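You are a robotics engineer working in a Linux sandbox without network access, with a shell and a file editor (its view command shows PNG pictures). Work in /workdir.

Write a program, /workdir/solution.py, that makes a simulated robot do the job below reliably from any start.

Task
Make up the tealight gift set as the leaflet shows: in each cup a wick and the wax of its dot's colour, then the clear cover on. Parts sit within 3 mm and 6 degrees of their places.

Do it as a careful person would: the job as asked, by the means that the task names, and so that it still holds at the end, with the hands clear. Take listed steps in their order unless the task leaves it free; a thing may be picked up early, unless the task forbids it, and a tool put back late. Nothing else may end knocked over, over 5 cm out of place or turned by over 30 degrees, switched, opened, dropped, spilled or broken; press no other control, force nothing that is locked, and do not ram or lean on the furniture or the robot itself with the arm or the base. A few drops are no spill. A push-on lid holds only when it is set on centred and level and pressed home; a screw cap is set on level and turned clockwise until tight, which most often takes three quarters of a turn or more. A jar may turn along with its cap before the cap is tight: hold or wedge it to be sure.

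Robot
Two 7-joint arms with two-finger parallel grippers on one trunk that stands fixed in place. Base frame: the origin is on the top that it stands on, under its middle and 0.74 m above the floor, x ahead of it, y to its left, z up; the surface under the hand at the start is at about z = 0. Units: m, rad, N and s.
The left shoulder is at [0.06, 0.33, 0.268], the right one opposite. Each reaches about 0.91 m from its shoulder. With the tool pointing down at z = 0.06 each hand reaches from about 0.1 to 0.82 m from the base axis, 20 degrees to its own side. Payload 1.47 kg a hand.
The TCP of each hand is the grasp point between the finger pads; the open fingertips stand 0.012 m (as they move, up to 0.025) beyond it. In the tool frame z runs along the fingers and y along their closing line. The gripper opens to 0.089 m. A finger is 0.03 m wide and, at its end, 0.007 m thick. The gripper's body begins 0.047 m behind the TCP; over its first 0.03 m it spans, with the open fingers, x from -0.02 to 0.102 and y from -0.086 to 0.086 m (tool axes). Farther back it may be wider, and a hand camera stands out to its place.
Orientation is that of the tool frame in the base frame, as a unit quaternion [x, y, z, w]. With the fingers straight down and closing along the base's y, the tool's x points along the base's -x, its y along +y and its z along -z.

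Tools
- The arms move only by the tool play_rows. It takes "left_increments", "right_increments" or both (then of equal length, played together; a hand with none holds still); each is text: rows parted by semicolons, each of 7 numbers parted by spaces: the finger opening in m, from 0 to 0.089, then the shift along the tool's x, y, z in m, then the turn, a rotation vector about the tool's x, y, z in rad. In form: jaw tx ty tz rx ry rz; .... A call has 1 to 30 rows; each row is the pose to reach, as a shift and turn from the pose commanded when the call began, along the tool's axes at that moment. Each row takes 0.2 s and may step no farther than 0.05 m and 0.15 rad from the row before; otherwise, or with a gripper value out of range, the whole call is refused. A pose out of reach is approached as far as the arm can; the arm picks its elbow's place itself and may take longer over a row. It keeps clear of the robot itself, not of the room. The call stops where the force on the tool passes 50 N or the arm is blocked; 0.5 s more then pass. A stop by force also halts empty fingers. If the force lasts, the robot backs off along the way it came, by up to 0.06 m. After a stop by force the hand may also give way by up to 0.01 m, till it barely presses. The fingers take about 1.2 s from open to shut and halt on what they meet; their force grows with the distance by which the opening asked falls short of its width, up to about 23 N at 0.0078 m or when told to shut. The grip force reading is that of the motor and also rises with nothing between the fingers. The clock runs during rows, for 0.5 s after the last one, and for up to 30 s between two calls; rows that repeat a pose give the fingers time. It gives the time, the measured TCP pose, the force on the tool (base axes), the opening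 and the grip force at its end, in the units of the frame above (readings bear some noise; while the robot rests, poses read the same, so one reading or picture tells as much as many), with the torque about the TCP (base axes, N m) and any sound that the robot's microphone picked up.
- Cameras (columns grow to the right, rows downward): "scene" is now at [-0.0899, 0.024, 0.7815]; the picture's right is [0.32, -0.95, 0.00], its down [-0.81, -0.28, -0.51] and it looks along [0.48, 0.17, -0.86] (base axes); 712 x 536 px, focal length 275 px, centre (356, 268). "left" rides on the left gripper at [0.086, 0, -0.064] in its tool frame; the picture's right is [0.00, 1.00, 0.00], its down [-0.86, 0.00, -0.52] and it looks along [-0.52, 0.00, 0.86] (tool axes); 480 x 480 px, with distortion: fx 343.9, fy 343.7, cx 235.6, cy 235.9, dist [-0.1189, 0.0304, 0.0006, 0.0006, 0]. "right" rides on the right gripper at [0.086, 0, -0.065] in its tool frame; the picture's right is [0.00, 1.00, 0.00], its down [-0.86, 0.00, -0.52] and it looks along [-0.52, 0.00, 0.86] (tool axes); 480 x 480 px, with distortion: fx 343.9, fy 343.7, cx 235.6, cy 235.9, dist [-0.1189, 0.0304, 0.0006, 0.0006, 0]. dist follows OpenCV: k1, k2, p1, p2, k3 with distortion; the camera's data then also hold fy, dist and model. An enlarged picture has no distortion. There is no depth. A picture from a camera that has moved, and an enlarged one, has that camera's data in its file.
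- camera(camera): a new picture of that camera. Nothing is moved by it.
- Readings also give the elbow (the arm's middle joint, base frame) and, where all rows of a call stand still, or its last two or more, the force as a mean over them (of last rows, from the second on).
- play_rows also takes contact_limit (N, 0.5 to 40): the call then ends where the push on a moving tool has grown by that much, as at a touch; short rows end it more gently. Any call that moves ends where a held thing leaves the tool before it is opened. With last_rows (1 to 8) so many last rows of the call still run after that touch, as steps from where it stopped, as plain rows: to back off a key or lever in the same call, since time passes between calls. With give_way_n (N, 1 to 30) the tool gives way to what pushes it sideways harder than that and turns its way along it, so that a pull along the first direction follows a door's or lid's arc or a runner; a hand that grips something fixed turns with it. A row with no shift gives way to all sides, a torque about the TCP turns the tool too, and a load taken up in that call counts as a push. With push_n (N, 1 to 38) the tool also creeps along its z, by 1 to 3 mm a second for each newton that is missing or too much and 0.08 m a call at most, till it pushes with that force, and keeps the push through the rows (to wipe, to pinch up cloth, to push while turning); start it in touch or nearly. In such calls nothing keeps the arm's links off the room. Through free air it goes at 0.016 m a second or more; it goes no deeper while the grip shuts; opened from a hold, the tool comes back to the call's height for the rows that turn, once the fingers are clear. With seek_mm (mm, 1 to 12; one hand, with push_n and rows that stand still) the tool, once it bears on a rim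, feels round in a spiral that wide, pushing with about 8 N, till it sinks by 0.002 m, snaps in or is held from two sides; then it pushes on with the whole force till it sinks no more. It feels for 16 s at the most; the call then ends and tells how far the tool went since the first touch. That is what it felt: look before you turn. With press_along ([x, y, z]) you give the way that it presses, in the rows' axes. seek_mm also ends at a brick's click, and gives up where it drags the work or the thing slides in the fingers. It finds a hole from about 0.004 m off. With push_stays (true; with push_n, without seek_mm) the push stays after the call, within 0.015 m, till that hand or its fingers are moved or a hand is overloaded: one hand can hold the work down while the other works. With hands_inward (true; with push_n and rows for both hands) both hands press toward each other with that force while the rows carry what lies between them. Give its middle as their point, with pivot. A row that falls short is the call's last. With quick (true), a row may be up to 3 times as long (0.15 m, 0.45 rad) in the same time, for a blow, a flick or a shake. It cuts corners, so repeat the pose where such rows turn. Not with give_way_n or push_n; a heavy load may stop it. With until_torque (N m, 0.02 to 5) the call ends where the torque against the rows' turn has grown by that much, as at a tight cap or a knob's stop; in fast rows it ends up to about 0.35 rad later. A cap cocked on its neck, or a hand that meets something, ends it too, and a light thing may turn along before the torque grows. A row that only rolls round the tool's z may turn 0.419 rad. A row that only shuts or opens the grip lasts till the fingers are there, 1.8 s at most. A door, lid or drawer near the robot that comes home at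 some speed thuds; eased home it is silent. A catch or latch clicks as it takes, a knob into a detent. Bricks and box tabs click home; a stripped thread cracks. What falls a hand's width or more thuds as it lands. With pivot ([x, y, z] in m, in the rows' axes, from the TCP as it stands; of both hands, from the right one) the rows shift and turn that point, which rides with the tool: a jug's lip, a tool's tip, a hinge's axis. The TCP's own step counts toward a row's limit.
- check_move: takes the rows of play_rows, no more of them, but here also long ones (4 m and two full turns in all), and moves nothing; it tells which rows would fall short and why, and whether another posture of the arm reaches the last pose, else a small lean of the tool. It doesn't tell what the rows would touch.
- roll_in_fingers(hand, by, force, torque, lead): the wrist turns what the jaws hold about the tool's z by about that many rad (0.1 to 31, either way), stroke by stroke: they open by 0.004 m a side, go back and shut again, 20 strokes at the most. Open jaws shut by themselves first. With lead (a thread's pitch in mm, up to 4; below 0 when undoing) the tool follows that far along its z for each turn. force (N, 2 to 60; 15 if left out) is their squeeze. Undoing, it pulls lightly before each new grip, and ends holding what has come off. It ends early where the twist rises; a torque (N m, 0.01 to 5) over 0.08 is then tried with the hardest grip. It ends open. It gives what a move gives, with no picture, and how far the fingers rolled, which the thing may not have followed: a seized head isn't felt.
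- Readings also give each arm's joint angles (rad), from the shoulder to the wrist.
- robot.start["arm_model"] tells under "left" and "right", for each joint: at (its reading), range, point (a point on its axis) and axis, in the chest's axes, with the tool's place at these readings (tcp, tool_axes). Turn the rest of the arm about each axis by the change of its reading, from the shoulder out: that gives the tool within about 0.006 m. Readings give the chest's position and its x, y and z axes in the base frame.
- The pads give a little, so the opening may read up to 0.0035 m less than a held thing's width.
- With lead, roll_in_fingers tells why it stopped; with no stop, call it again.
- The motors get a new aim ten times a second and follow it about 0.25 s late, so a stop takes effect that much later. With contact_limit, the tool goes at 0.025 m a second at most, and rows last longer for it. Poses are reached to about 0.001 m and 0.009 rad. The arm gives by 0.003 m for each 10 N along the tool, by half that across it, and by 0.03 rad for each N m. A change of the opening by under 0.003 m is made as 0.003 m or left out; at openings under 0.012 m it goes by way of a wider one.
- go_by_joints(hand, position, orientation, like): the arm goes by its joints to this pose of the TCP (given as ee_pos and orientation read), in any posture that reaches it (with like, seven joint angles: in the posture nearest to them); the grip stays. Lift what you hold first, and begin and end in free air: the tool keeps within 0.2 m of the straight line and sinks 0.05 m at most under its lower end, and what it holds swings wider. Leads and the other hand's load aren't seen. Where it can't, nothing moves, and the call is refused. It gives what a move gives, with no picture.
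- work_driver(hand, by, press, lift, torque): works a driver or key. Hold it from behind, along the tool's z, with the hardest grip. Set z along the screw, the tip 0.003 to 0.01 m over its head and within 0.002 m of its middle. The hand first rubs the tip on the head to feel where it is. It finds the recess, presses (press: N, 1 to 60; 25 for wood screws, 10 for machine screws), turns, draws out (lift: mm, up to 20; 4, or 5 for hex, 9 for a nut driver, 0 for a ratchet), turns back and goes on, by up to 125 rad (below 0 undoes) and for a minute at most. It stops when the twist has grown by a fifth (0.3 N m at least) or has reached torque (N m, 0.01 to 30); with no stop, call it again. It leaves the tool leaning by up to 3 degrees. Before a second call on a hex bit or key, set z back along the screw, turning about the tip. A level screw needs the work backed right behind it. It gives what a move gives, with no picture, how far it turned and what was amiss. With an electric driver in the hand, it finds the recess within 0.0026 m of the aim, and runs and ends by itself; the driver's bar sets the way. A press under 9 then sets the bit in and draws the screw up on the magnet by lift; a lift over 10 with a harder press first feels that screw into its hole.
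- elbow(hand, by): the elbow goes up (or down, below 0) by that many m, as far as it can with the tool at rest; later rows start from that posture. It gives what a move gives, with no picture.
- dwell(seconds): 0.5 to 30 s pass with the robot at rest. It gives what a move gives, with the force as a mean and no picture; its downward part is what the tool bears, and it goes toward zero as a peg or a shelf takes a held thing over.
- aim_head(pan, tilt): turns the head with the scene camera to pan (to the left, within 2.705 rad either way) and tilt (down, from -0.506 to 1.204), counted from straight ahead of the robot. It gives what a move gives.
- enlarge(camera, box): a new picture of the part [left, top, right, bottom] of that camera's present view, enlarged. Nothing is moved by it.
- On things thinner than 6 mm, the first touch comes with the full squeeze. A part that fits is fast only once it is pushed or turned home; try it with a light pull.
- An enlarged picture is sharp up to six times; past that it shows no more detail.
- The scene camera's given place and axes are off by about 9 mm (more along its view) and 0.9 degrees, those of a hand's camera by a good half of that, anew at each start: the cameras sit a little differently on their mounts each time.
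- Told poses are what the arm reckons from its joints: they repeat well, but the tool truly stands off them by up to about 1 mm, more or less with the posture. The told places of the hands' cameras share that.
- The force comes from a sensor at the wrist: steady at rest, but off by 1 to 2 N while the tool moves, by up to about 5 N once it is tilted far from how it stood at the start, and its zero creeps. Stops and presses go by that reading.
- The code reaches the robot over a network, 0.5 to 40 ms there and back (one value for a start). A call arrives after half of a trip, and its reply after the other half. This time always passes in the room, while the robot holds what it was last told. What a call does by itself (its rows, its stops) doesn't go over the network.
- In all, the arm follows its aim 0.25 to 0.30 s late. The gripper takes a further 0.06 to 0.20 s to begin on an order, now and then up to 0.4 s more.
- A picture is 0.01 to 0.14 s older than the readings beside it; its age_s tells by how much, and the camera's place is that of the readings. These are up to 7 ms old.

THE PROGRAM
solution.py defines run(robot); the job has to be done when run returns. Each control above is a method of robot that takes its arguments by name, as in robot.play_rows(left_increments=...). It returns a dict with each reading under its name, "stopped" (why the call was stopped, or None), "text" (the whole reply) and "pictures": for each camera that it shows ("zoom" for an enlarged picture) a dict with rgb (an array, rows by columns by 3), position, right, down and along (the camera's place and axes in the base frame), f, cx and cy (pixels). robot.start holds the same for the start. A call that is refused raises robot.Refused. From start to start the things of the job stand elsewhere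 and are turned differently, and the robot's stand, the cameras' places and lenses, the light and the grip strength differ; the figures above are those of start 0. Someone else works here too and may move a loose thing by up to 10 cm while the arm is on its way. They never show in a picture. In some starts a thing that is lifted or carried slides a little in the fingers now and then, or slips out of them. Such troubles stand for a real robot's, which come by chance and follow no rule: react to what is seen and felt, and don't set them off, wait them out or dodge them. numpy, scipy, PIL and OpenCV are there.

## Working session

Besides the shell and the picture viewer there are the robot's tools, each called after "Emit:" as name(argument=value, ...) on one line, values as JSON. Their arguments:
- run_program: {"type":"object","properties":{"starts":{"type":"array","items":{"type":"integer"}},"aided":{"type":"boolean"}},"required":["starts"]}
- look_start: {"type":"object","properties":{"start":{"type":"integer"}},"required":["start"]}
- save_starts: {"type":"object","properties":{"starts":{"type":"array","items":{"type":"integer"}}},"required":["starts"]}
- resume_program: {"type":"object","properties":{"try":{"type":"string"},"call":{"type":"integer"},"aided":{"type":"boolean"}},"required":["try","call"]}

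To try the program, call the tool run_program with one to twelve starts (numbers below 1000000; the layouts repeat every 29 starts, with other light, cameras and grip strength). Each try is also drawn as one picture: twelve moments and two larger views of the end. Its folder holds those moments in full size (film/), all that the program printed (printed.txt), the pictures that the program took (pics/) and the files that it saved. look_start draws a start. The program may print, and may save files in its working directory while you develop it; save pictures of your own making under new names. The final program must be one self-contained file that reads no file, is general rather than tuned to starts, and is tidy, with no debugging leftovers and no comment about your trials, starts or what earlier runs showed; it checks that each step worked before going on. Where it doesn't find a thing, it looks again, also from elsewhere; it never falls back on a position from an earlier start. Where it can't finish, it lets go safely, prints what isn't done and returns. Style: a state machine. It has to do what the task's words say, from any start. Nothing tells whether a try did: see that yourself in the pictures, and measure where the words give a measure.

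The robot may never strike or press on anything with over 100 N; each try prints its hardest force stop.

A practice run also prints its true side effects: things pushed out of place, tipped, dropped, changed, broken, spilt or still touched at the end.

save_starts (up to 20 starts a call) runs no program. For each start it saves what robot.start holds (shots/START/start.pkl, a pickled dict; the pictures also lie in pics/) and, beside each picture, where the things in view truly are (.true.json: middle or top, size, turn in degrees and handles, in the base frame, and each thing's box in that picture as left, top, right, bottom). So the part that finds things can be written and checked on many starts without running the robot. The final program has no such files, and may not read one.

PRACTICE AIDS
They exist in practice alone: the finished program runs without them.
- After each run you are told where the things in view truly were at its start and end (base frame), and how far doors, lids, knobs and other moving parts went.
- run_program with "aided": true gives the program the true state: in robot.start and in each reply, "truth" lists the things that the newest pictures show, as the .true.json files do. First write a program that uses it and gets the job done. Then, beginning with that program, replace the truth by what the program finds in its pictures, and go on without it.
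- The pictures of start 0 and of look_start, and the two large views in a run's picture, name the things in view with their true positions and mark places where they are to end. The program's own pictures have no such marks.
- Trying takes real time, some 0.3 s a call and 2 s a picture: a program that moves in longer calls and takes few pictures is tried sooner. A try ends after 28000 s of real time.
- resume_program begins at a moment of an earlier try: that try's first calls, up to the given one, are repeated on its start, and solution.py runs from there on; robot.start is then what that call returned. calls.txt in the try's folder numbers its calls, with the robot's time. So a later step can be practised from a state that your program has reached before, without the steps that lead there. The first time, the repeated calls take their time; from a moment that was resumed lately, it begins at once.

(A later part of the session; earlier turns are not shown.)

```bash
cd /workdir; cat src/a_head.py src/b_view.py src/c_holder.py
```

```text
"""Makes up the tealight gift set: four cups, four wicks, four waxes, then the clear cover.

The left hand does the work and finds everything with its own camera, whose mount is
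calibrated on the holder. Lengths are in metres, in the base frame unless noted.
"""
from collections import Counter, deque
from copy import copy
from dataclasses import dataclass, field, replace
from functools import cached_property, partial
from itertools import combinations, product

import cv2
import numpy as np
from scipy import ndimage
from scipy.optimize import least_squares
from scipy.spatial.transform import Rotation

UP = np.array([0.0, 0.0, 1.0])

# Holder, in its own frame: x along the row of pockets, the dots on the -y side.
POCKET_X = 0.051 * (np.arange(4) - 1.5)
POCKET_RADIUS, POCKET_EDGE, POCKET_FLOOR = 0.0211, 0.0223, 0.016
DOT_Y, DOT_RADIUS, DOT_TOP = -0.0344, 0.0065, 0.016
BASE_OUTLINE, LEDGE_TOP = (0.110, -0.0418, 0.0319), 0.015
PLATFORM_OUTLINE, PLATFORM_TOP = (0.102, -0.024, 0.024), 0.0236

# Parts: half width and height. A wax goes by the name of its colour.
WAXES = ("pink", "purple", "teal", "cream")
SIZES = {"cup": (0.0202, 0.019), "wick": (0.0075, 0.038), "cover": (0.0268, 0.046),
         **{colour: (0.018, 0.024) for colour in WAXES}}
CUP_MOUTH, CUP_THROAT, CUP_FLOOR, CHAMFER = 0.0193, 0.0186, 0.003, 0.001
STEM_RADIUS, DISC_HEIGHT, COLLAR_RADIUS, COLLAR_TOP, HOLE_RADIUS = 0.0012, 0.0011, 0.00175, 0.005, 0.002
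COVER_HALF_LENGTH, LABEL_HALF_LENGTH = 0.1045, 0.025
BOARD_TOP = 0.009

WORK_AREA = np.array([[0.05, -0.40], [0.64, 0.80]])


# ---------------------------------------------------------------- geometry

def unit(v):
    return v / np.maximum(np.linalg.norm(v, axis=-1, keepdims=True), 1e-12)


def wrap(angle):
    return (angle + np.pi) % (2 * np.pi) - np.pi


def rot(axis, angle):
    v = np.zeros(np.shape(angle) + (3,))
    v[..., "xyz".index(axis)] = angle
    return Rotation.from_rotvec(v).as_matrix()


def turn(rotvec):
    return Rotation.from_rotvec(rotvec).as_matrix()


def grid(*ranges):
    return np.stack(np.meshgrid(*ranges, indexing="ij"), -1).reshape(-1, len(ranges))


def circle(centre, radius, count):
    """Points and tangents of a level circle."""
    a = np.linspace(0, 2 * np.pi, count, endpoint=False)
    return centre + radius * np.c_[np.cos(a), np.sin(a), 0 * a], np.c_[-np.sin(a), np.cos(a), 0 * a]


def segment(a, b, count):
    a, b = np.array(a, float), np.array(b, float)
    return a + (b - a) * np.linspace(0.06, 0.94, count)[:, None], np.tile(unit(b - a), (count, 1))


def rectangle(half_x, y0, y1, z):
    c = [(-half_x, y0, z), (half_x, y0, z), (half_x, y1, z), (-half_x, y1, z)]
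    return join(segment(c[i], c[(i + 1) % 4], 12 if i % 2 else 28) for i in range(4))


def join(curves):
    return tuple(np.concatenate(part) for part in zip(*curves))


def frame_of(pose):
    """Origin and axes of a flat thing at the pose (x, y, yaw), or (x, y, yaw, z)."""
    cos, sin = np.cos(pose[2]), np.sin(pose[2])
    return np.array([pose[0], pose[1], sum(pose[3:])]), np.array([[cos, -sin, 0], [sin, cos, 0], [0, 0, 1]])


def placed(pose, points):
    origin, axes = frame_of(pose)
    return np.asarray(points) @ axes.T + origin


def local(pose, points):
    origin, axes = frame_of(pose)
    return (points - origin) @ axes


def upright_along(axis):
    """The least turn that takes UP to each axis."""
    tilt = np.arccos(np.clip(axis[..., 2:], -1, 1))
    return turn(unit(np.cross(UP, axis) + [1e-9, 0, 0]) * tilt)


def tilted(tilts, count):
    """Axes of a part at each tilt, toward `count` directions."""
    tilt, way = grid(tilts, np.linspace(0, 2 * np.pi, count, endpoint=False)).T
    return upright_along(np.c_[np.sin(tilt) * np.cos(way), np.sin(tilt) * np.sin(way), np.cos(tilt)])


@dataclass(eq=False)
class Part:
    """A part's pose: the middle of its underside, and axes with z its up and x the way the cover's label reads."""
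    kind: str
    foot: np.ndarray
    axes: np.ndarray = field(default_factory=lambda: np.eye(3))
    score: float = 0.0

    @property
    def up(self):
        return self.axes[:, 2]

    @property
    def tilt(self):
        return np.arccos(np.clip(self.up[2], -1, 1))

    @property
    def top(self):
        return self.foot + self.up * SIZES[self.kind][1]

    @property
    def middle(self):
        return (self.foot + self.top) / 2

    @property
    def lowest(self):
        return self.foot[2] - foot_height(self.kind, self.up[2])

    def shifted(self, by):
        return replace(self, foot=self.foot + by)

    def out_of(self, place, axes):
        """The same part, taken from the frame (place, axes) into the frame that this is given in."""
        return replace(self, foot=place + axes @ self.foot, axes=axes @ self.axes)

    def into(self, place, axes):
        return replace(self, foot=(self.foot - place) @ axes, axes=axes.T @ self.axes)


def hull_points(part):
    """Points whose hull holds a part, with a little to spare."""
    radius, height = SIZES[part.kind]
    if part.kind == "cover":
        points = grid(*(np.array([-1, 1]) * (half + 0.002) for half in (COVER_HALF_LENGTH, radius)), [0, height])
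    else:
        points = np.vstack([circle(UP * z, radius + 0.002, 12)[0] for z in (-0.002, height)])
    return points @ part.axes.T + part.foot


def foot_height(kind, rise):
    """Height of the foot over a part's lowest point; `rise` is the upward share of its axis."""
    radius, height = SIZES[kind]
    lean = np.sqrt(np.maximum(1 - rise ** 2, 0))
    return np.maximum(radius * lean, (STEM_RADIUS if kind == "wick" else radius) * lean - height * rise)


# ---------------------------------------------------------------- pictures

CAMERA_PLACE = np.array([0.086, 0, -0.0645])
CAMERA_AXES = rot("y", -0.5434) @ rot("z", np.pi / 2)
PALENESS = np.float32([-6, -6, 3])


class View:
    """A picture of the hand camera, with the tool's told pose. `mount` is the shared correction of the camera's seat."""

    def __init__(self, picture, place, axes, mount):
        self.rgb, self.mount = picture["rgb"], mount
        self.told_place, self.told_axes = place + axes @ CAMERA_PLACE, axes @ CAMERA_AXES
        self.focal = np.array([picture["f"], picture.get("fy", picture["f"])], float)
        self.middle = np.array([picture["cx"], picture["cy"]], float)
        self.dist = np.array(picture.get("dist", np.zeros(5)), float)
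        self.size, self.floor = np.array(self.rgb.shape[1::-1]), -np.inf

    @property
    def place(self):
        return self.told_place + self.told_axes @ self.mount[:3]

    @property
    def axes(self):
        return self.told_axes @ turn(self.mount[3:])

    def within(self, place, axes):
        """The same view, with its camera given in the frame (place, axes)."""
        view = copy(self)
        view.told_place, view.told_axes = (self.told_place - place) @ axes, axes.T @ self.told_axes
        return view

    def above(self, level):
        """The same view, with what lies under a level counted as hidden."""
        view = copy(self)
        view.floor = level
        return view

    def without(self, points):
        """The same view, with the hull of these points counted as hidden."""
        view = copy(self)
        hull = cv2.convexHull(self.project(points).astype(np.int32))
        view.open = cv2.fillConvexPoly(self.open.copy(), hull, 0)
        return view

    def past(self, solids):
        """The same view, with all counted as hidden that tall solids hide of the table."""
        view = copy(self)
        pixels = grid(*(np.linspace(2, n - 2, 120) for n in self.size))
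        rays = np.array([self.on_level(pixels, z) for z in (0.05, 0.065, 0.085, 0.11, 0.14, 0.18)])
        clear = np.min([solid(rays) for solid in solids], (0, 1)) > 0.003
        view.open = self.open * cv2.resize(np.float32(clear.reshape(120, 120).T), self.open.shape[::-1])
        return view

    def whole(self):
        """The same view, with nothing counted as hidden."""
        view = copy(self)
        view.open = np.ones_like(self.open)
        return view

    @cached_property
    def tones(self):
        """Per pixel log R/G and log G/B, which shadows leave alone, and log brightness."""
        r, g, b = cv2.split(np.log(cv2.GaussianBlur(self.rgb.astype(np.float32), (0, 0), 0.7) + 4))
        return cv2.merge([r - g, g - b, (r + g + b) / 3])

    @cached_property
    def warmth(self):
        return self.tones[..., 0] + self.tones[..., 1]

    @cached_property
    def tint(self):
        """About 0 for wood, cork, grey and cream; high for pink and purple, low for teal."""
        return self.tones[..., 0] - 0.6 * self.tones[..., 1]

    @cached_property
    def light(self):
        return self.tones[..., 2].copy()

    @cached_property
    def paleness(self):
        return self.tones @ PALENESS

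    @cached_property
    def hues(self):
        return hue_of(self.tones)

    def project(self, points):
        q = (points - self.place) @ self.axes
        xy = np.clip(q[..., :2] / np.maximum(q[..., 2:], 1e-3), -1.3, 1.3)
        if self.dist.any():
            k1, k2, p1, p2, k3 = self.dist
            x, y = xy[..., 0], xy[..., 1]
            r = x * x + y * y
            gain = 1 + r * (k1 + r * (k2 + r * k3))
            xy = np.stack([x * gain + 2 * p1 * x * y + p2 * (r + 2 * x * x),
                           y * gain + 2 * p2 * x * y + p1 * (r + 2 * y * y)], -1)
        return xy * self.focal + self.middle

    def on_level(self, pixels, z):
        """Where the pixels' rays meet the level z."""
        matrix = np.array([[self.focal[0], 0, self.middle[0]], [0, self.focal[1], self.middle[1]], [0, 0, 1]])
        xy = cv2.undistortPoints(np.array(pixels, float).reshape(-1, 1, 2), matrix, self.dist).reshape(-1, 2)
        rays = np.c_[xy, np.ones(len(xy))] @ self.axes.T
        return self.place + rays * (z - self.place[2]) / np.minimum(rays[:, 2:], -1e-3)

    def scale(self, point):
        """Pixels per metre at a point."""
        return self.focal[0] / max((point - self.place) @ self.axes[:, 2], 0.02)

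    @cached_property
    def table_scale(self):
        return self.scale(self.on_level(self.size / 2, 0.015)[0])

    def box_round(self, point, radius):
        """The square of the picture round a point, as (left, top, right, bottom)."""
        half = min(radius * self.scale(point), self.size.min() / 2)
        middle = np.clip(self.project(point), half, self.size - half)
        return np.r_[middle - half, middle + half].round().astype(int).tolist()

    def shows(self, pixels):
        return sample(self.open, pixels) > 0.99

    @cached_property
    def open(self):
        """1 where the scene shows, 0 where the black gripper may be in the way."""
        dark = (cv2.blur(self.rgb.max(2), (5, 5)) < 62).astype(np.uint8)
        disc = round_kernel(self.focal[0] / 31)
        return 1 - cv2.dilate(cv2.morphologyEx(dark, cv2.MORPH_OPEN, disc), disc).astype(np.float32)


def round_kernel(size):
    return cv2.getStructuringElement(cv2.MORPH_ELLIPSE, (int(size) | 1, int(size) | 1))


def hue_of(tones):
    """Index into WAXES of the strong colour that each tone shows, or -1."""
    u, v = tones[..., 0], tones[..., 1]
    return np.select([u < -0.2, (v < -0.07) & (u > 0.1) & (u + v > 0.03), (v < -0.1) & (u > 0.08)],
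                     [2, 0, 1], -1).astype(np.int8)


def sample(image, pixels):
    """Bilinear reading of an image, 0 outside it."""
    flat = np.asarray(pixels, np.float32).reshape(-1, 2)
    width = 1024
    padded = np.zeros((len(flat) // width + 1, width, 2), np.float32)
    padded.reshape(-1, 2)[:len(flat)] = flat
    values = cv2.remap(image, padded, None, cv2.INTER_LINEAR).reshape((-1,) + image.shape[2:])
    return values[:len(flat)].reshape(np.shape(pixels)[:-1] + image.shape[2:])


EDGE_GAIN = np.array([2.0, 2.0, 1.0])


def normals(view, points, tangents):
    """A curve's pixels, and its normals there: outward for a loop that runs anticlockwise as seen."""
    pixels = view.project(points)
    along = unit(view.project(points + 1e-4 * tangents) - pixels)
    return pixels, along[..., ::-1] * [-1, 1]


def nearest_edges(view, points, tangents, reach):
    """The strongest edge within `reach` (m) across a curve: its pixels, normals and which are sound."""
    pixels, across = normals(view, points, tangents)
    span = max(reach * view.scale(points.mean(0)), 1.75) + 1
    steps = np.arange(-span, span + 0.01, 0.25)
    probes = pixels[:, None] + across[:, None] * steps[:, None]
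    slope = ndimage.gaussian_filter1d(sample(view.tones, probes), 2.5, axis=1, order=1, mode="nearest")
    strength = 4 * np.linalg.norm(slope * EDGE_GAIN, axis=2)
    peak = strength[:, 3:-3].argmax(1) + 3
    before, at, after = (strength[np.arange(len(peak)), peak + k] for k in (-1, 0, 1))
    offset = steps[peak] + 0.125 * np.clip((before - after) / (before - 2 * at + after - 1e-9), -1, 1)
    sound = (at > 0.015) & (at >= before) & (at >= after) & view.shows(probes[:, [0, -1]]).all(1)
    return pixels + across * offset[:, None], across, sound


def fit_edges(views, curves, guess, reaches, stiffness):
    """Fits the parameters of curves(parameters, view) to the edges in the views; `stiffness` draws them to zero.

    Returns them with the share of the visible curve that lies on an edge.
    """
    x, prior, share = np.array(guess, float), np.diag(np.square(stiffness)), 0.0
    for reach in reaches if views else ():
        found = []
        for view in views:
            points, tangents, visible = curves(x, view)
            pixels, across, sound = nearest_edges(view, points, tangents, reach)
            seen = visible & view.shows(view.project(points)) & (points[:, 2] > view.floor)
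            found.append((pixels, across, sound & seen, seen, view.scale(points.mean(0))))

        def misses(y):
            return np.concatenate([((view.project(curves(y, view)[0]) - pixels) * across).sum(1)[used] / scale
                                   for view, (pixels, across, used, _, scale) in zip(views, found)]) * 1000

        miss, step = misses(x), np.zeros(len(x))
        slope = np.column_stack([(misses(x + nudge) - miss) / 1e-5 for nudge in 1e-5 * np.eye(len(x))])
        for _ in range(10):
            weighted = slope.T / (1 + ((miss + slope @ step) / max(0.15, 250 * reach)) ** 2)
            step = -np.linalg.solve(weighted @ slope + prior + 9 * np.eye(len(x)), weighted @ miss + prior @ x)
        x = x + step
        share = (np.abs(misses(x)) < 0.35).sum() / max(sum(f[3].sum() for f in found), 1)
    return x, share


# ---------------------------------------------------------------- the holder

DOTS = np.array([(x, DOT_Y, DOT_TOP) for x in POCKET_X])
POCKETS = np.array([(x, 0, POCKET_EDGE) for x in POCKET_X])


def coloured_dots(view):
    """The strongly coloured spots of a dot's size, as (hue index, point on the ledge's level)."""
    spots = []
    for hue in range(3):
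        _, _, stats, middles = cv2.connectedComponentsWithStats((view.hues == hue).astype(np.uint8))
        for area, middle in zip(stats[1:, 4], middles[1:]):
            if area >= 15:
                point, right, below = view.on_level(middle + [[0, 0], [1, 0], [0, 1]], DOT_TOP)
                if 0.45 < area * np.cross(below - point, right - point)[2] / (np.pi * DOT_RADIUS ** 2) < 1.9:
                    spots.append((hue, point))
    return spots


def holder_likeness(view, pose):
    """How well a view shows four dots on a grey strip with the grey platform behind it, up to 1."""
    grey = [(x, DOT_Y, LEDGE_TOP) for x in (-0.1, -0.063, -0.051, -0.039, 0, 0.039, 0.051, 0.063, 0.1)]
    grey += [(x, y, PLATFORM_TOP) for x in (-0.1, -0.051, 0, 0.051, 0.1) for y in (-0.02, 0.02)]
    pixels = view.project(placed(pose, np.vstack([DOTS, grey])))
    if not view.shows(pixels[:4]).all():
        return 0.0
    tones = sample(view.tones, pixels)
    strip = np.median(tones[4:13], 0)
    marked = np.linalg.norm(tones[:4] - strip, axis=1) > 0.18
    plain = (np.linalg.norm(tones[4:, :2] - strip[:2], axis=1) < 0.11)[view.shows(pixels[4:])]
    colours = len(set(hue_of(tones[:4])))
    return float(marked.all() and colours == 4 and np.abs(strip[:2]).sum() < 0.4) * plain.sum() / max(len(plain), 12)


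def holder_guesses(view):
    """Poses of the holder that the dots in one view speak for, as (likeness, pose), best first."""
    guesses = []
    for (hue_a, a), (hue_b, b) in combinations(coloured_dots(view), 2):
        for i, j in product(range(4), repeat=2):
            gap = POCKET_X[j] - POCKET_X[i]
            if hue_a != hue_b and abs(gap) > 0.06 and abs(np.linalg.norm(b - a) / abs(gap) - 1) < 0.1:
                yaw = np.arctan2(*((b - a) / gap)[1::-1])
                pose = np.r_[((a + b - rot("z", yaw) @ (DOTS[i] + DOTS[j])) / 2)[:2], yaw]
                guesses.append((holder_likeness(view, pose), pose))
    return sorted((g for g in guesses if g[0] > 0.55), key=lambda g: -g[0])


def find_holder(views):
    """The pose that most views agree on, or None."""
    guesses = [g for view in views for g in holder_guesses(view)[:3]]

    def support(guess):
        return guess[0] + sum(score for score, pose in guesses if np.linalg.norm(pose[:2] - guess[1][:2]) < 0.02
                              and abs(wrap(pose[2] - guess[1][2])) < 0.2)

    return max(guesses, key=support)[1] if guesses else None


def holder_curves(empty):
    """Points and tangents of the holder's edges in its own frame, given its empty pockets."""
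    return join([circle(POCKETS[i], POCKET_RADIUS, 40) for i in empty] + [circle(dot, DOT_RADIUS, 24) for dot in DOTS]
                + [rectangle(*BASE_OUTLINE, LEDGE_TOP), rectangle(*PLATFORM_OUTLINE, PLATFORM_TOP)])


def track_holder(views, pose, empty, covered=False, reach=0.0025):
    """The holder's pose (x, y, yaw, z) near a known one, and the share of its edges that was found."""
    points, tangents = holder_curves(empty)
    fillings = [np.vstack([circle([POCKET_X[i], 0, z], 0.022, 12)[0] for z in (0.023, 0.04)]) for i in range(4) if i not in empty]
    for filling in [hull_points(Part("cover", UP * POCKET_FLOOR))] if covered else fillings:
        views = [view.without(placed(pose, filling)) for view in views]

    def curves(x, _):
        return placed(x, points), tangents @ rot("z", x[2]).T, np.ones(len(points), bool)

    return fit_edges(views, curves, pose, (reach, 0.0012, 0.0006, 0.0005), [0, 0, 0, 300])


def finger_curves(opening):
    """Points and tangents of the fingers' outlines, in the tool frame."""
    lines = (((0.015, 0.003, 0.0016), (0.015, 0.006, 0.0016)), ((0.015, 0.0073, 0.005), (0.015, 0.0073, 0.014)),
             ((-0.015, 0.0001, 0.007), (-0.015, 0.0001, 0.019)), ((0.012, 0, 0.0016), (-0.01, 0, 0.0016)))
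    return join(segment(*((x, side * (opening / 2 + y), fingertip(opening) - z) for x, y, z in line), 80)
                for side, line in product((-1, 1), lines))


def calibrate(views, fingers, opening, mount, pose):
    """Fits the camera's mount (in place) and the holder's pose to views of the empty holder and one of the fingers."""
    spots = []
    for view in views:
        for _, point in coloured_dots(view):
            gaps = np.linalg.norm(placed(pose, DOTS) - point, axis=1)
            if gaps.min() < 0.023:
                spots.append((view, gaps.argmin(), view.project(point)))
    if len(spots) < 8:
        return pose, 0.0
    stiffness = np.r_[0, 0, 0, np.full(3, 1 / 0.006), np.full(3, 1 / 0.015)]

    def dot_misses(x):
        mount[:] = x[3:]
        dots = placed(x[:3], DOTS)
        return np.r_[np.arcsinh(np.concatenate([view.project(dots[i]) - pixel for view, i, pixel in spots])), stiffness * x]

    def curves(x, view):
        mount[:] = x[3:]
        points, tangents = finger_shape if view is fingers else (placed(x[:3], shape[0]), shape[1] @ rot("z", x[2]).T)
        return points, tangents, np.ones(len(points), bool)

    shape, finger_shape = holder_curves(range(4)), finger_curves(opening)
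    x = least_squares(dot_misses, np.r_[pose, np.zeros(6)], x_scale=1e-2).x
    x, _ = fit_edges(views, curves, x, (0.002, 0.001), stiffness)
    x, share = fit_edges([*views, fingers], curves, x, (0.002, 0.001, 0.0007), stiffness)
    mount[:] = x[3:]
    return x[:3], share
```

```bash
cd /workdir; cat src/d_parts.py src/e_edges.py src/f_wicks.py
```

```text
# ---------------------------------------------------------------- finding cups and waxes

MAP_STEP = 0.0025
RANDOM = np.random.default_rng(0)


def table_cells(area, step=MAP_STEP):
    """A grid of table points (x, y) over the area [low corner, high corner]."""
    return np.stack(np.meshgrid(*(np.arange(a, b, step) for a, b in area.T), indexing="ij"), -1)


def flatten(view, image, cells, z):
    """An image of the view laid onto the level z, and where that is seen."""
    pixels = view.project(np.dstack([cells, np.full(cells.shape[:2], z)]))
    return sample(image, pixels), view.shows(pixels)


def mosaic(views, images, cells, z, wanted=True):
    """The mean of the views' images laid onto the level z; 0 where no view sees it."""
    total, count = np.zeros((2,) + cells.shape[:2], np.float32)
    for view, image in zip(views, images):
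        corners = view.on_level(grid([0, view.size[0]], [0, view.size[1]]), z)[:, :2]
        near = wanted & ((cells >= corners.min(0)) & (cells <= corners.max(0))).all(2)
        pixels = view.project(np.c_[cells[near], np.full(near.sum(), z)])
        seen = view.shows(pixels)
        total[near] += sample(image, pixels) * seen
        count[near] += seen
    return total / np.maximum(count, 1)


def peaks(scores, cells, spacing, least, count):
    best = (scores >= least) & (scores == ndimage.maximum_filter(scores, int(spacing / MAP_STEP) | 1))
    found = []
    for point in cells[best][np.argsort(-scores[best])]:
        if len(found) < count and all(np.linalg.norm(point - other) > spacing / 2 for other in found):
            found.append(point)
    return found


def evidence(view, kind):
    """An image that rises by 1 or more from the table to a part of this kind."""
    if kind in WAXES[:3]:
        return view.tint / (-0.25 if kind == "teal" else 0.25)
    return view.warmth / -0.14


def round_spots(views, kind, area, count):
    """Table points where the views show a round patch that may be this kind of part."""
    cells = table_cells(area)
    radius = SIZES[kind][0]
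    inner, outer = (radius - 0.008, radius + (0.007 if kind == "cup" else 0.012))
    total, weight = np.zeros((2,) + cells.shape[:2])
    for view in views:
        image = (view.hues == WAXES.index(kind)).astype(np.float32) if kind in WAXES[:3] else evidence(view, kind)
        flat, seen = flatten(view, image, cells, 0.023)
        if kind not in WAXES[:3]:
            seen &= np.abs(flatten(view, view.tint, cells, 0.023)[0]) < 0.2
        flat = np.where(seen, flat, np.nan)
        for way in circle(0, 1, 12)[0][:, :2] / MAP_STEP:
            inside, outside = (ndimage.shift(flat, np.round(-way * r), order=0, cval=np.nan) for r in (inner, outer))
            known = np.isfinite(inside + outside)
            total += np.where(known, np.clip(inside - outside, -1, 1), 0)
            weight += known
    return peaks(total / (weight + 4), cells, 0.03, 0.35, count)


def rims(kind, feet, axes, eye, count=24):
    """Points, tangents and visibility of the upper and lower rim of cylinders, each rim as far as it is outline."""
    radius, height = SIZES[kind]
    outward, along = (v @ axes.transpose(0, 2, 1) for v in circle(0, 1, count))
    up = axes[:, None, :, 2]
    low = feet[:, None] + radius * outward + CHAMFER * up
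    high = low + (height - CHAMFER - (kind in WAXES) * CHAMFER) * up
    side_seen = ((eye - low) * outward).sum(2) > 0
    return ((high, along, side_seen != (((eye - high) * up).sum(2) > 0)),
            (low, along, side_seen != (((eye - low) * up).sum(2) < 0)))


def outline_contrast(view, image, kind, feet, axes, gap):
    """Sum of the evidence's fall across each pose's outline, and the number of points seen."""
    high, low = rims(kind, feet, axes, view.place)
    if kind == "cup":
        facing = ((view.place - high[0][:, :1]) * axes[:, None, :, 2]).sum(2) > 0.03
        points, tangents, visible = high[0], high[1], np.broadcast_to(facing, high[2].shape)
    else:
        points, tangents, visible = (np.concatenate(pair, 1) for pair in zip(high, low))
    pixels, across = normals(view, points, tangents)
    across *= np.sign(((pixels - pixels.mean(1, keepdims=True)) * across).sum(2, keepdims=True))
    across *= gap * view.scale(feet[0])
    seen = visible & view.shows(pixels + across)
    fall = np.clip(sample(image, pixels - across) - sample(image, pixels + across), -1, 2.5)
    fall = np.where(fall > 1, 0.9 + 0.1 * fall, fall)
    if kind not in WAXES[:3]:
        fall *= np.abs(sample(view.tint, pixels - 2 * across)) < 0.2
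    return (fall * seen).sum(1), seen.sum(1)


def hole_darkness(view, feet, axes):
    """How clearly a wax's hole shows in the middle of its top, from 0 to 1; and whether it is in sight."""
    tops = feet + axes[:, :, 2] * SIZES["cream"][1]
    ring = view.project(tops[:, None] + circle(0, 0.006, 6)[0] @ axes.transpose(0, 2, 1))
    depth = sample(view.light, ring).min(1) - sample(view.light, view.project(tops))
    seen = view.shows(ring).all(1) & ((unit(view.place - tops) * axes[:, :, 2]).sum(1) > 0.3)
    return np.clip(depth / 0.6, 0, 1) * seen, seen


def blotchiness(views, part):
    """How uneven the light is over a part's top: low for a wax, high for the mirror inside a cup."""
    rings = np.array([circle(UP * SIZES[part.kind][1], r, 24)[0] for r in np.arange(0.005, 0.0151, 0.002)])
    steps = []
    for view in views:
        pixels = view.project(rings @ part.axes.T + part.foot)
        if view.shows(pixels).all() and unit(view.place - part.top) @ part.up > 0.4:
            steps.append(np.abs(np.diff(sample(view.light, pixels), 2, axis=0)).mean())
    return np.median(steps) if steps else np.nan


def colour_at(views, point):
    """The name of the colour that the views show round a point; cream stands for any pale one."""
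    pixels = [view.project(circle(point, 0.004, 8)[0]) for view in views]
    tones = np.concatenate([sample(view.tones, p)[view.shows(p)] for view, p in zip(views, pixels)])
    return WAXES[hue_of(np.median(tones, 0))] if len(tones) else None


def has_colour(views, part):
    return part.kind not in WAXES or colour_at(views, part.middle + UP * 0.012) == part.kind


def looks_like(views, part):
    """Whether the views show a part's colour where it is, and tell a cup and the cream wax apart."""
    blotchy = blotchiness(views, part) if part.kind in ("cup", "cream") else np.nan
    return has_colour(views, part) and not (blotchy < 0.04 if part.kind == "cup" else blotchy > 0.04)


def afloat(kind, feet, axes):
    """By how much poses sink into the table or hang above a board."""
    lowest = feet[:, 2] - foot_height(kind, axes[:, 2, 2])
    return np.maximum(np.abs(lowest - BOARD_TOP / 2) - BOARD_TOP / 2 - 0.0015, 0)


def climb(kind, score, feet, axes, rounds, pivot=0.7):
    """Random search for the best pose. Each round is (sampling gap, shift, turn) and keeps the best few."""
    lever = SIZES[kind][1] * pivot
    for gap, shift, twist in rounds:
        best = np.argsort(-score(feet, axes, gap))[:12].repeat(30)
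        noise = RANDOM.normal(size=(2, len(best), 3)) * RANDOM.random((len(best), 1))
        noise[:, ::30] = 0
        held = feet[best] + axes[best, :, 2] * lever + noise[0] * shift
        axes = turn(noise[1] * twist) @ axes[best]
        feet = held - axes[:, :, 2] * lever
    scores = score(feet, axes, rounds[-1][0])
    return Part(kind, feet[scores.argmax()], axes[scores.argmax()], scores.max())


def resting(kind, spot, reach, step, axes, pivot):
    """Poses on the table or on a board, with the point `pivot` of the way up the axis near the spot."""
    offsets = grid(*[np.arange(-reach, reach + 1e-6, step)] * 2, [0, BOARD_TOP])
    feet = -axes[:, :, 2] * SIZES[kind][1] * pivot + np.r_[spot, 0]
    feet[:, 2] = foot_height(kind, axes[:, 2, 2])
    return (feet[:, None] + offsets).reshape(-1, 3), axes.repeat(len(offsets), 0)


def facing_views(views, spot):
    """The few views that show most of a spot."""
    ring = circle(np.r_[spot, 0.02], 0.025, 8)[0]
    shown = [view.shows(view.project(ring)).sum() * view.scale(ring[0]) ** 0.5 for view in views]
    return [views[i] for i in np.argsort(shown)[::-1][:4] if shown[i] > 0.3 * max(shown)]


def fit_round(views, kind, spot):
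    """The pose of a loose cup or wax near a spot, with a score of about 1 for a sure find."""
    views = facing_views(views, spot)
    if not views:
        return Part(kind, np.r_[spot, 0])
    images = [evidence(view, kind) for view in views]

    def score(feet, axes, gap):
        fall, seen = np.sum([outline_contrast(view, image, kind, feet, axes, gap)
                             for view, image in zip(views, images)], 0)
        total = fall / (np.maximum(seen, 36) + 4)
        if kind != "cup":
            dark, seen = np.sum([hole_darkness(view, feet, axes) for view in views], 0)
            total *= 1 - min(0.0004 / gap, 0.4) * (1 - dark / np.maximum(seen, 1))
        return total - 40 * afloat(kind, feet, axes) - 0.03 * np.sqrt(np.abs(1 - axes[:, 2, 2]))

    axes = np.concatenate([[np.eye(3)], tilted([0.4], 8), tilted([np.pi / 2], 12)])
    feet, axes = resting(kind, spot, 0.009, 0.003, axes, 1 if kind == "cup" else 0.5)
    rounds = [(0.004, 0.003, 0.2), (0.003, 0.002, 0.15), (0.002, 0.0015, 0.1), (0.0015, 0.001, 0.06),
              (0.001, 0.0007, 0.04), (0.001, 0.0005, 0.03), (0.001, 0.0003, 0.02)]
    return climb(kind, score, feet, axes, rounds)


# ---------------------------------------------------------------- parts by their edges

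def stem_outline(feet, up, eye):
    """Points, tangents and visibility of the outlines of wicks' stems: the rounded tip and the two sides."""
    tip = feet + up * (SIZES["wick"][1] - STEM_RADIUS)
    side = unit(np.cross(up, tip - eye))
    onward = unit(np.cross(tip - eye, side))
    angle, level = np.linspace(-1, 1, 5)[:, None, None], np.linspace(COLLAR_TOP + 0.001, 0.036, 12)[:, None, None]
    points = np.vstack([tip + STEM_RADIUS * (np.cos(angle) * onward + np.sin(angle) * side),
                        feet + level * up + STEM_RADIUS * side, feet + level * up - STEM_RADIUS * side])
    tangents = np.vstack([np.cos(angle) * side - np.sin(angle) * onward, np.tile(up, (2 * len(level), 1, 1))])
    return points.swapaxes(0, 1), tangents.swapaxes(0, 1), np.ones((len(feet), len(points)), bool)


def part_curves(kind, feet, axes, eye):
    """Points, tangents and visibility of the edges that parts at these poses show to the eye."""
    radius, height = SIZES[kind]
    facing = (((eye - feet) * axes[:, :, 2]).sum(1) > height * (kind != "wick"))[:, None]

    def posed(curve, visible=True):
        points, tangents = (v @ axes.transpose(0, 2, 1) for v in curve)
        return points + feet[:, None], tangents, np.broadcast_to(visible, points.shape[:2])

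    if kind == "cover":
        label = [segment((x, -radius, height), (x, radius, height), 16) for x in (-LABEL_HALF_LENGTH, LABEL_HALF_LENGTH)]
        return posed(join([rectangle(COVER_HALF_LENGTH, -radius, radius, height), *label]))
    if kind == "wick":
        def ring(level, ring_radius, count, whole=False):
            points, tangents, _ = posed(circle(UP * level, ring_radius, count))
            return points, tangents, whole | (((eye - points) * (points - points.mean(1, keepdims=True))).sum(2) > 0)

        return join_rows([ring(DISC_HEIGHT, radius, 32, facing), ring(0, radius, 16, ~facing), ring(COLLAR_TOP, COLLAR_RADIUS, 12),
                          ring(DISC_HEIGHT, COLLAR_RADIUS, 12), stem_outline(feet, axes[:, :, 2], eye)])
    high, low = rims(kind, feet, axes, eye, 48)
    outward = unit(high[0] - high[0].mean(1, keepdims=True))
    if kind == "cup":
        mouth, throat = posed(circle(UP * height, CUP_MOUTH, 48)), posed(circle(UP * (height - CHAMFER), CUP_THROAT, 48))
        bevel_seen = ((eye - high[0]) * (0.65 * axes[:, None, :, 2] - outward)).sum(2, keepdims=True) > 0
        inner = np.where(bevel_seen, throat[0], mouth[0]), mouth[1], mouth[2] & facing
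        return join_rows([(*high[:2], high[2] | facing), inner, low])
    side_seen = ((eye - high[0]) * outward).sum(2) > 0
    bevel_seen = ((eye - high[0]) * (outward + axes[:, None, :, 2])).sum(2) > 0
    return join_rows([posed(circle(UP * height, radius - CHAMFER, 48), facing & (side_seen | ~bevel_seen)),
                      posed(circle(UP * height, HOLE_RADIUS, 16), facing), (*high[:2], bevel_seen), low])


def join_rows(curves):
    return tuple(np.concatenate(part, 1) for part in zip(*curves))


def edge_contrast(view, kind, feet, axes, gap):
    """Sum of the change of tone across each pose's edges, at most 1 a point, and the number of points seen."""
    points, tangents, visible = part_curves(kind, feet, axes, view.place)
    pixels, across = normals(view, points, tangents)
    across *= gap * view.scale(feet[0])
    seen = visible & view.shows(pixels) & (points[..., 2] > view.floor)
    change = np.linalg.norm((sample(view.tones, pixels + across) - sample(view.tones, pixels - across)) * EDGE_GAIN, axis=2)
    return (np.tanh(change / 0.25) * seen).sum(1), seen.sum(1)


def nudged(part, x, pivot):
    """A part shifted by x[:3] and turned by x[3:] about a pivot."""
    twist = turn(x[3:])
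    return replace(part, foot=pivot + x[:3] + twist @ (part.foot - pivot), axes=twist @ part.axes)


def refine(views, part, reaches, stiffness):
    """A part's pose fitted to its edges; its score becomes the share of them that was found."""
    def curves(x, view):
        moved = nudged(part, x, part.top)
        return [v[0] for v in part_curves(part.kind, moved.foot[None], moved.axes[None], view.place)]

    x, share = fit_edges(views, curves, np.zeros(6), reaches, stiffness)
    return replace(nudged(part, x, part.top), score=share)


def edge_likeness(views, kind, feet, axes, gap):
    change, seen = np.sum([edge_contrast(view, kind, feet, axes, gap) for view in views], 0)
    return change / (seen + 8)


def refit(views, guess, shift, twist):
    """A part's pose by its edges alone, within about `shift` and `twist` of a guess; a sure find scores over 0.5."""
    def score(feet, axes, gap):
        strayed = np.linalg.norm(feet - guess.foot, axis=1) / shift + np.linalg.norm(axes[:, :, 2] - guess.up, axis=1) / twist
        return edge_likeness(views, guess.kind, feet, axes, gap) - 0.02 * strayed

    moves = RANDOM.uniform(-1, 1, (2, 2000, 3))
    rounds = [(max(shift * k / 2, 0.0004), shift * k, twist * k) for k in (0.6, 0.35, 0.2, 0.1)]
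    found = climb(guess.kind, score, guess.foot + moves[0] * shift, turn(moves[1] * twist) @ guess.axes, rounds)
    fits = [refine(views, part, (0.0007, 0.0004, 0.0003), np.array([30, 30, 100, 2, 2, 2])) for part in (guess, found)]
    best = max(fits, key=lambda part: score(part.foot[None], part.axes[None], 0.0004)[0])
    return replace(best, score=edge_likeness(views, best.kind, best.foot[None], best.axes[None], 0.0004)[0])


def level_shift(view, part, reach):
    """The level shift that best lays a part on its edges in one view, and how much like it the view then looks."""
    best = np.zeros(3)
    for step, gap in ((reach / 5, 0.001), (reach / 15, 0.0005), (reach / 50, 0.0004)):
        shifts = best + grid(*[np.arange(-5, 6) * step] * 2, [0])
        scores = edge_likeness([view], part.kind, part.foot + shifts, np.tile(part.axes, (len(shifts), 1, 1)), gap)
        best = shifts[(scores - 8 * np.linalg.norm(shifts, axis=1)).argmax()]
    return best, scores.max()


def fit_held(view, expected):
    """The pose of a part between the fingers, in the tool frame: it can only slide and swing in the pads' plane."""
    def scores(feet, axes, gap):
        strayed = np.linalg.norm((feet - expected.foot) * [2, 2, 1], axis=1) + 0.02 * np.linalg.norm(axes[:, :, 2] - expected.up, axis=1)
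        return edge_likeness([view], expected.kind, feet, axes, gap) - 0.1 * np.sqrt(strayed / 0.01)

    steps = np.arange(-6, 6.1) * 0.0015
    swing = np.arange(-6, 6.1) * (0.02 if expected.kind == "cover" else 0.07)
    moves = grid(steps, [0], steps + 0.003, [0], swing, [0])
    twists = turn(moves[:, 3:])
    rough = scores(expected.top + moves[:, :3] + twists @ (expected.foot - expected.top), twists @ expected.axes, 0.0008)
    stiffness = np.array([200, 1000, 100, 20, 5, 20] if expected.kind == "wick" else [30, 30, 30, 20, 1, 1])

    def best_of(starts):
        fits = [refine([view], part, (0.0008, 0.0004, 0.0003), stiffness) for part in starts]
        return max(fits, key=lambda part: scores(part.foot[None], part.axes[None], 0.0003)[0] + part.score / 2)

    part = best_of([expected] + [nudged(expected, moves[i], expected.top) for i in np.argsort(-rough)[:2]])
    ray = unit(part.top - view.place)
    return best_of(replace(part, foot=part.foot + ray * step) for step in (0, -0.003, 0.003))


# ---------------------------------------------------------------- finding wicks

def pale_detail(view, width):
    """What is paler than its surroundings and narrower than `width`, about 1 for a wick."""
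    return cv2.morphologyEx(view.paleness, cv2.MORPH_TOPHAT, round_kernel(width * view.table_scale)) * view.open


def wick_guesses(views, area, count, taken):
    """Standing, leaning or lying poses along which the views agree on a pale line; taken(points) rules places out."""
    step = 0.002
    cells = table_cells(area, step)
    free = ~taken(np.dstack([cells, np.full(cells.shape[:2], 0.015)]))
    lines = [cv2.GaussianBlur(np.tanh(np.maximum(pale_detail(view, 0.007) - 0.3, 0) * 2), (0, 0), 0.0007 * view.table_scale)
             for view in views]
    blots = [np.tanh(np.maximum(pale_detail(view, 0.02) - 0.7, 0)) for view in views]
    levels = np.arange(0.003, 0.045, 0.004)
    layers = [np.pad(np.sqrt(mosaic(views, lines, cells, z, free) + 0.01), 20) for z in levels]
    axes = np.concatenate([[np.eye(3)] * 2, tilted([0.7, 0.9, 1.15, 1.4], 32), tilted([1.73] * 2, 32)])
    heights = foot_height("wick", axes[:, 2, 2])
    heights[[1, *range(-32, 0)]] += BOARD_TOP
    best, which = np.zeros(free.shape), np.zeros(free.shape, int)
    for n, (axis, height) in enumerate(zip(axes[:, :, 2], heights)):
        score = 0
        for x, y, z in np.outer([0.008, 0.014, 0.02, 0.026, 0.032], axis) + UP * height:
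            layer = layers[np.abs(levels - z).argmin()]
            score = score + layer[20 + round(x / step):, 20 + round(y / step):][:len(best), :best.shape[1]] / 5
        if n < 2:
            score += 0.3 * mosaic(views, blots, cells, height + 0.001, free)
        which[score > best] = n
        best = np.maximum(best, score)
    guesses = []
    for _ in range(count):
        i, j = np.unravel_index((best * free).argmax(), best.shape)
        guesses.append(Part("wick", np.r_[cells[i, j], heights[which[i, j]]], axes[which[i, j]]))
        best[np.linalg.norm(cells - cells[i, j], axis=2) < 0.014] = 0
    return guesses


def wick_contrast(view, feet, axes, gap):
    """How wick-like poses look in a view, summed over the stem and the disc, and the weight of what is seen."""
    along = np.array([0.006, 0.011, 0.016, 0.021, 0.026, 0.031, 0.036, 0.042, 0.047, -0.009])
    points = feet[:, None] + along[:, None] * axes[:, None, :, 2]
    pixels, across = normals(view, points, axes[:, None, :, 2])
    scale = view.scale(feet[0])
    across *= (STEM_RADIUS + max(gap, 0.0012)) * scale
    change = sample(view.tones, pixels) - sample(view.tones, np.array([pixels + across, pixels - across]))
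    pale, shaded = (change @ PALENESS).min(0), (change @ [-3, -3, -3]).min(0)
    ridge = np.tanh(np.maximum(np.maximum(pale, shaded), -0.2) / 0.9)
    spread = np.linalg.norm(pixels[:, 6] - pixels[:, 0], axis=1) / scale / 0.03
    seen = view.shows(pixels) * np.clip(2 * spread - 0.3, 0.05, 1)[:, None]
    stem = (ridge * seen)[:, :7].sum(1) - (np.maximum(ridge, 0) * seen)[:, 7:].sum(1)

    rim, tangents = (v @ axes.transpose(0, 2, 1) for v in circle(UP * DISC_HEIGHT / 2, SIZES["wick"][0], 12))
    pixels, across = normals(view, feet[:, None] + rim, tangents)
    across *= gap * scale
    change = np.linalg.norm((sample(view.tones, pixels + across) - sample(view.tones, pixels - across)) * EDGE_GAIN, axis=2)
    shown = view.shows(pixels) * 0.4
    return stem + (np.tanh(change / 0.3) * shown).sum(1), seen[:, :7].sum(1) + shown.sum(1)


def fit_wick(views, guess):
    """The pose of a wick near a guess; a sure find scores over 0.6."""
    views = facing_views(views, guess.middle[:2])
    if not views:
        return guess

    def score(feet, axes, gap):
        contrast, seen = np.sum([wick_contrast(view, feet, axes, gap) for view in views], 0)
        return contrast / (np.maximum(seen, 18) + 1) - 40 * afloat("wick", feet, axes)

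    rounds = [(0.0018, 0.003, 0.15), (0.0016, 0.002, 0.1), (0.0012, 0.001, 0.05), (0.0008, 0.0006, 0.03), (0.0007, 0.0004, 0.02)]
    slanted = tilted([0.5, 0.7, 0.9, 1.1, 1.3, 1.5, 1.73], 32)
    starts = [resting("wick", guess.foot[:2], 0.009, 0.0015, np.eye(3)[None], 0),
              (guess.foot + np.outer(np.arange(-6, 6) * 0.002, guess.up), np.tile(guess.axes, (12, 1, 1))),
              *(resting("wick", (guess.foot + share * (guess.top - guess.foot))[:2], 0.003, 0.003, slanted, share)
                for share in (0, 0.6))]
    return max((climb("wick", score, feet, axes, rounds, 0.5) for feet, axes in starts), key=lambda part: part.score)
```

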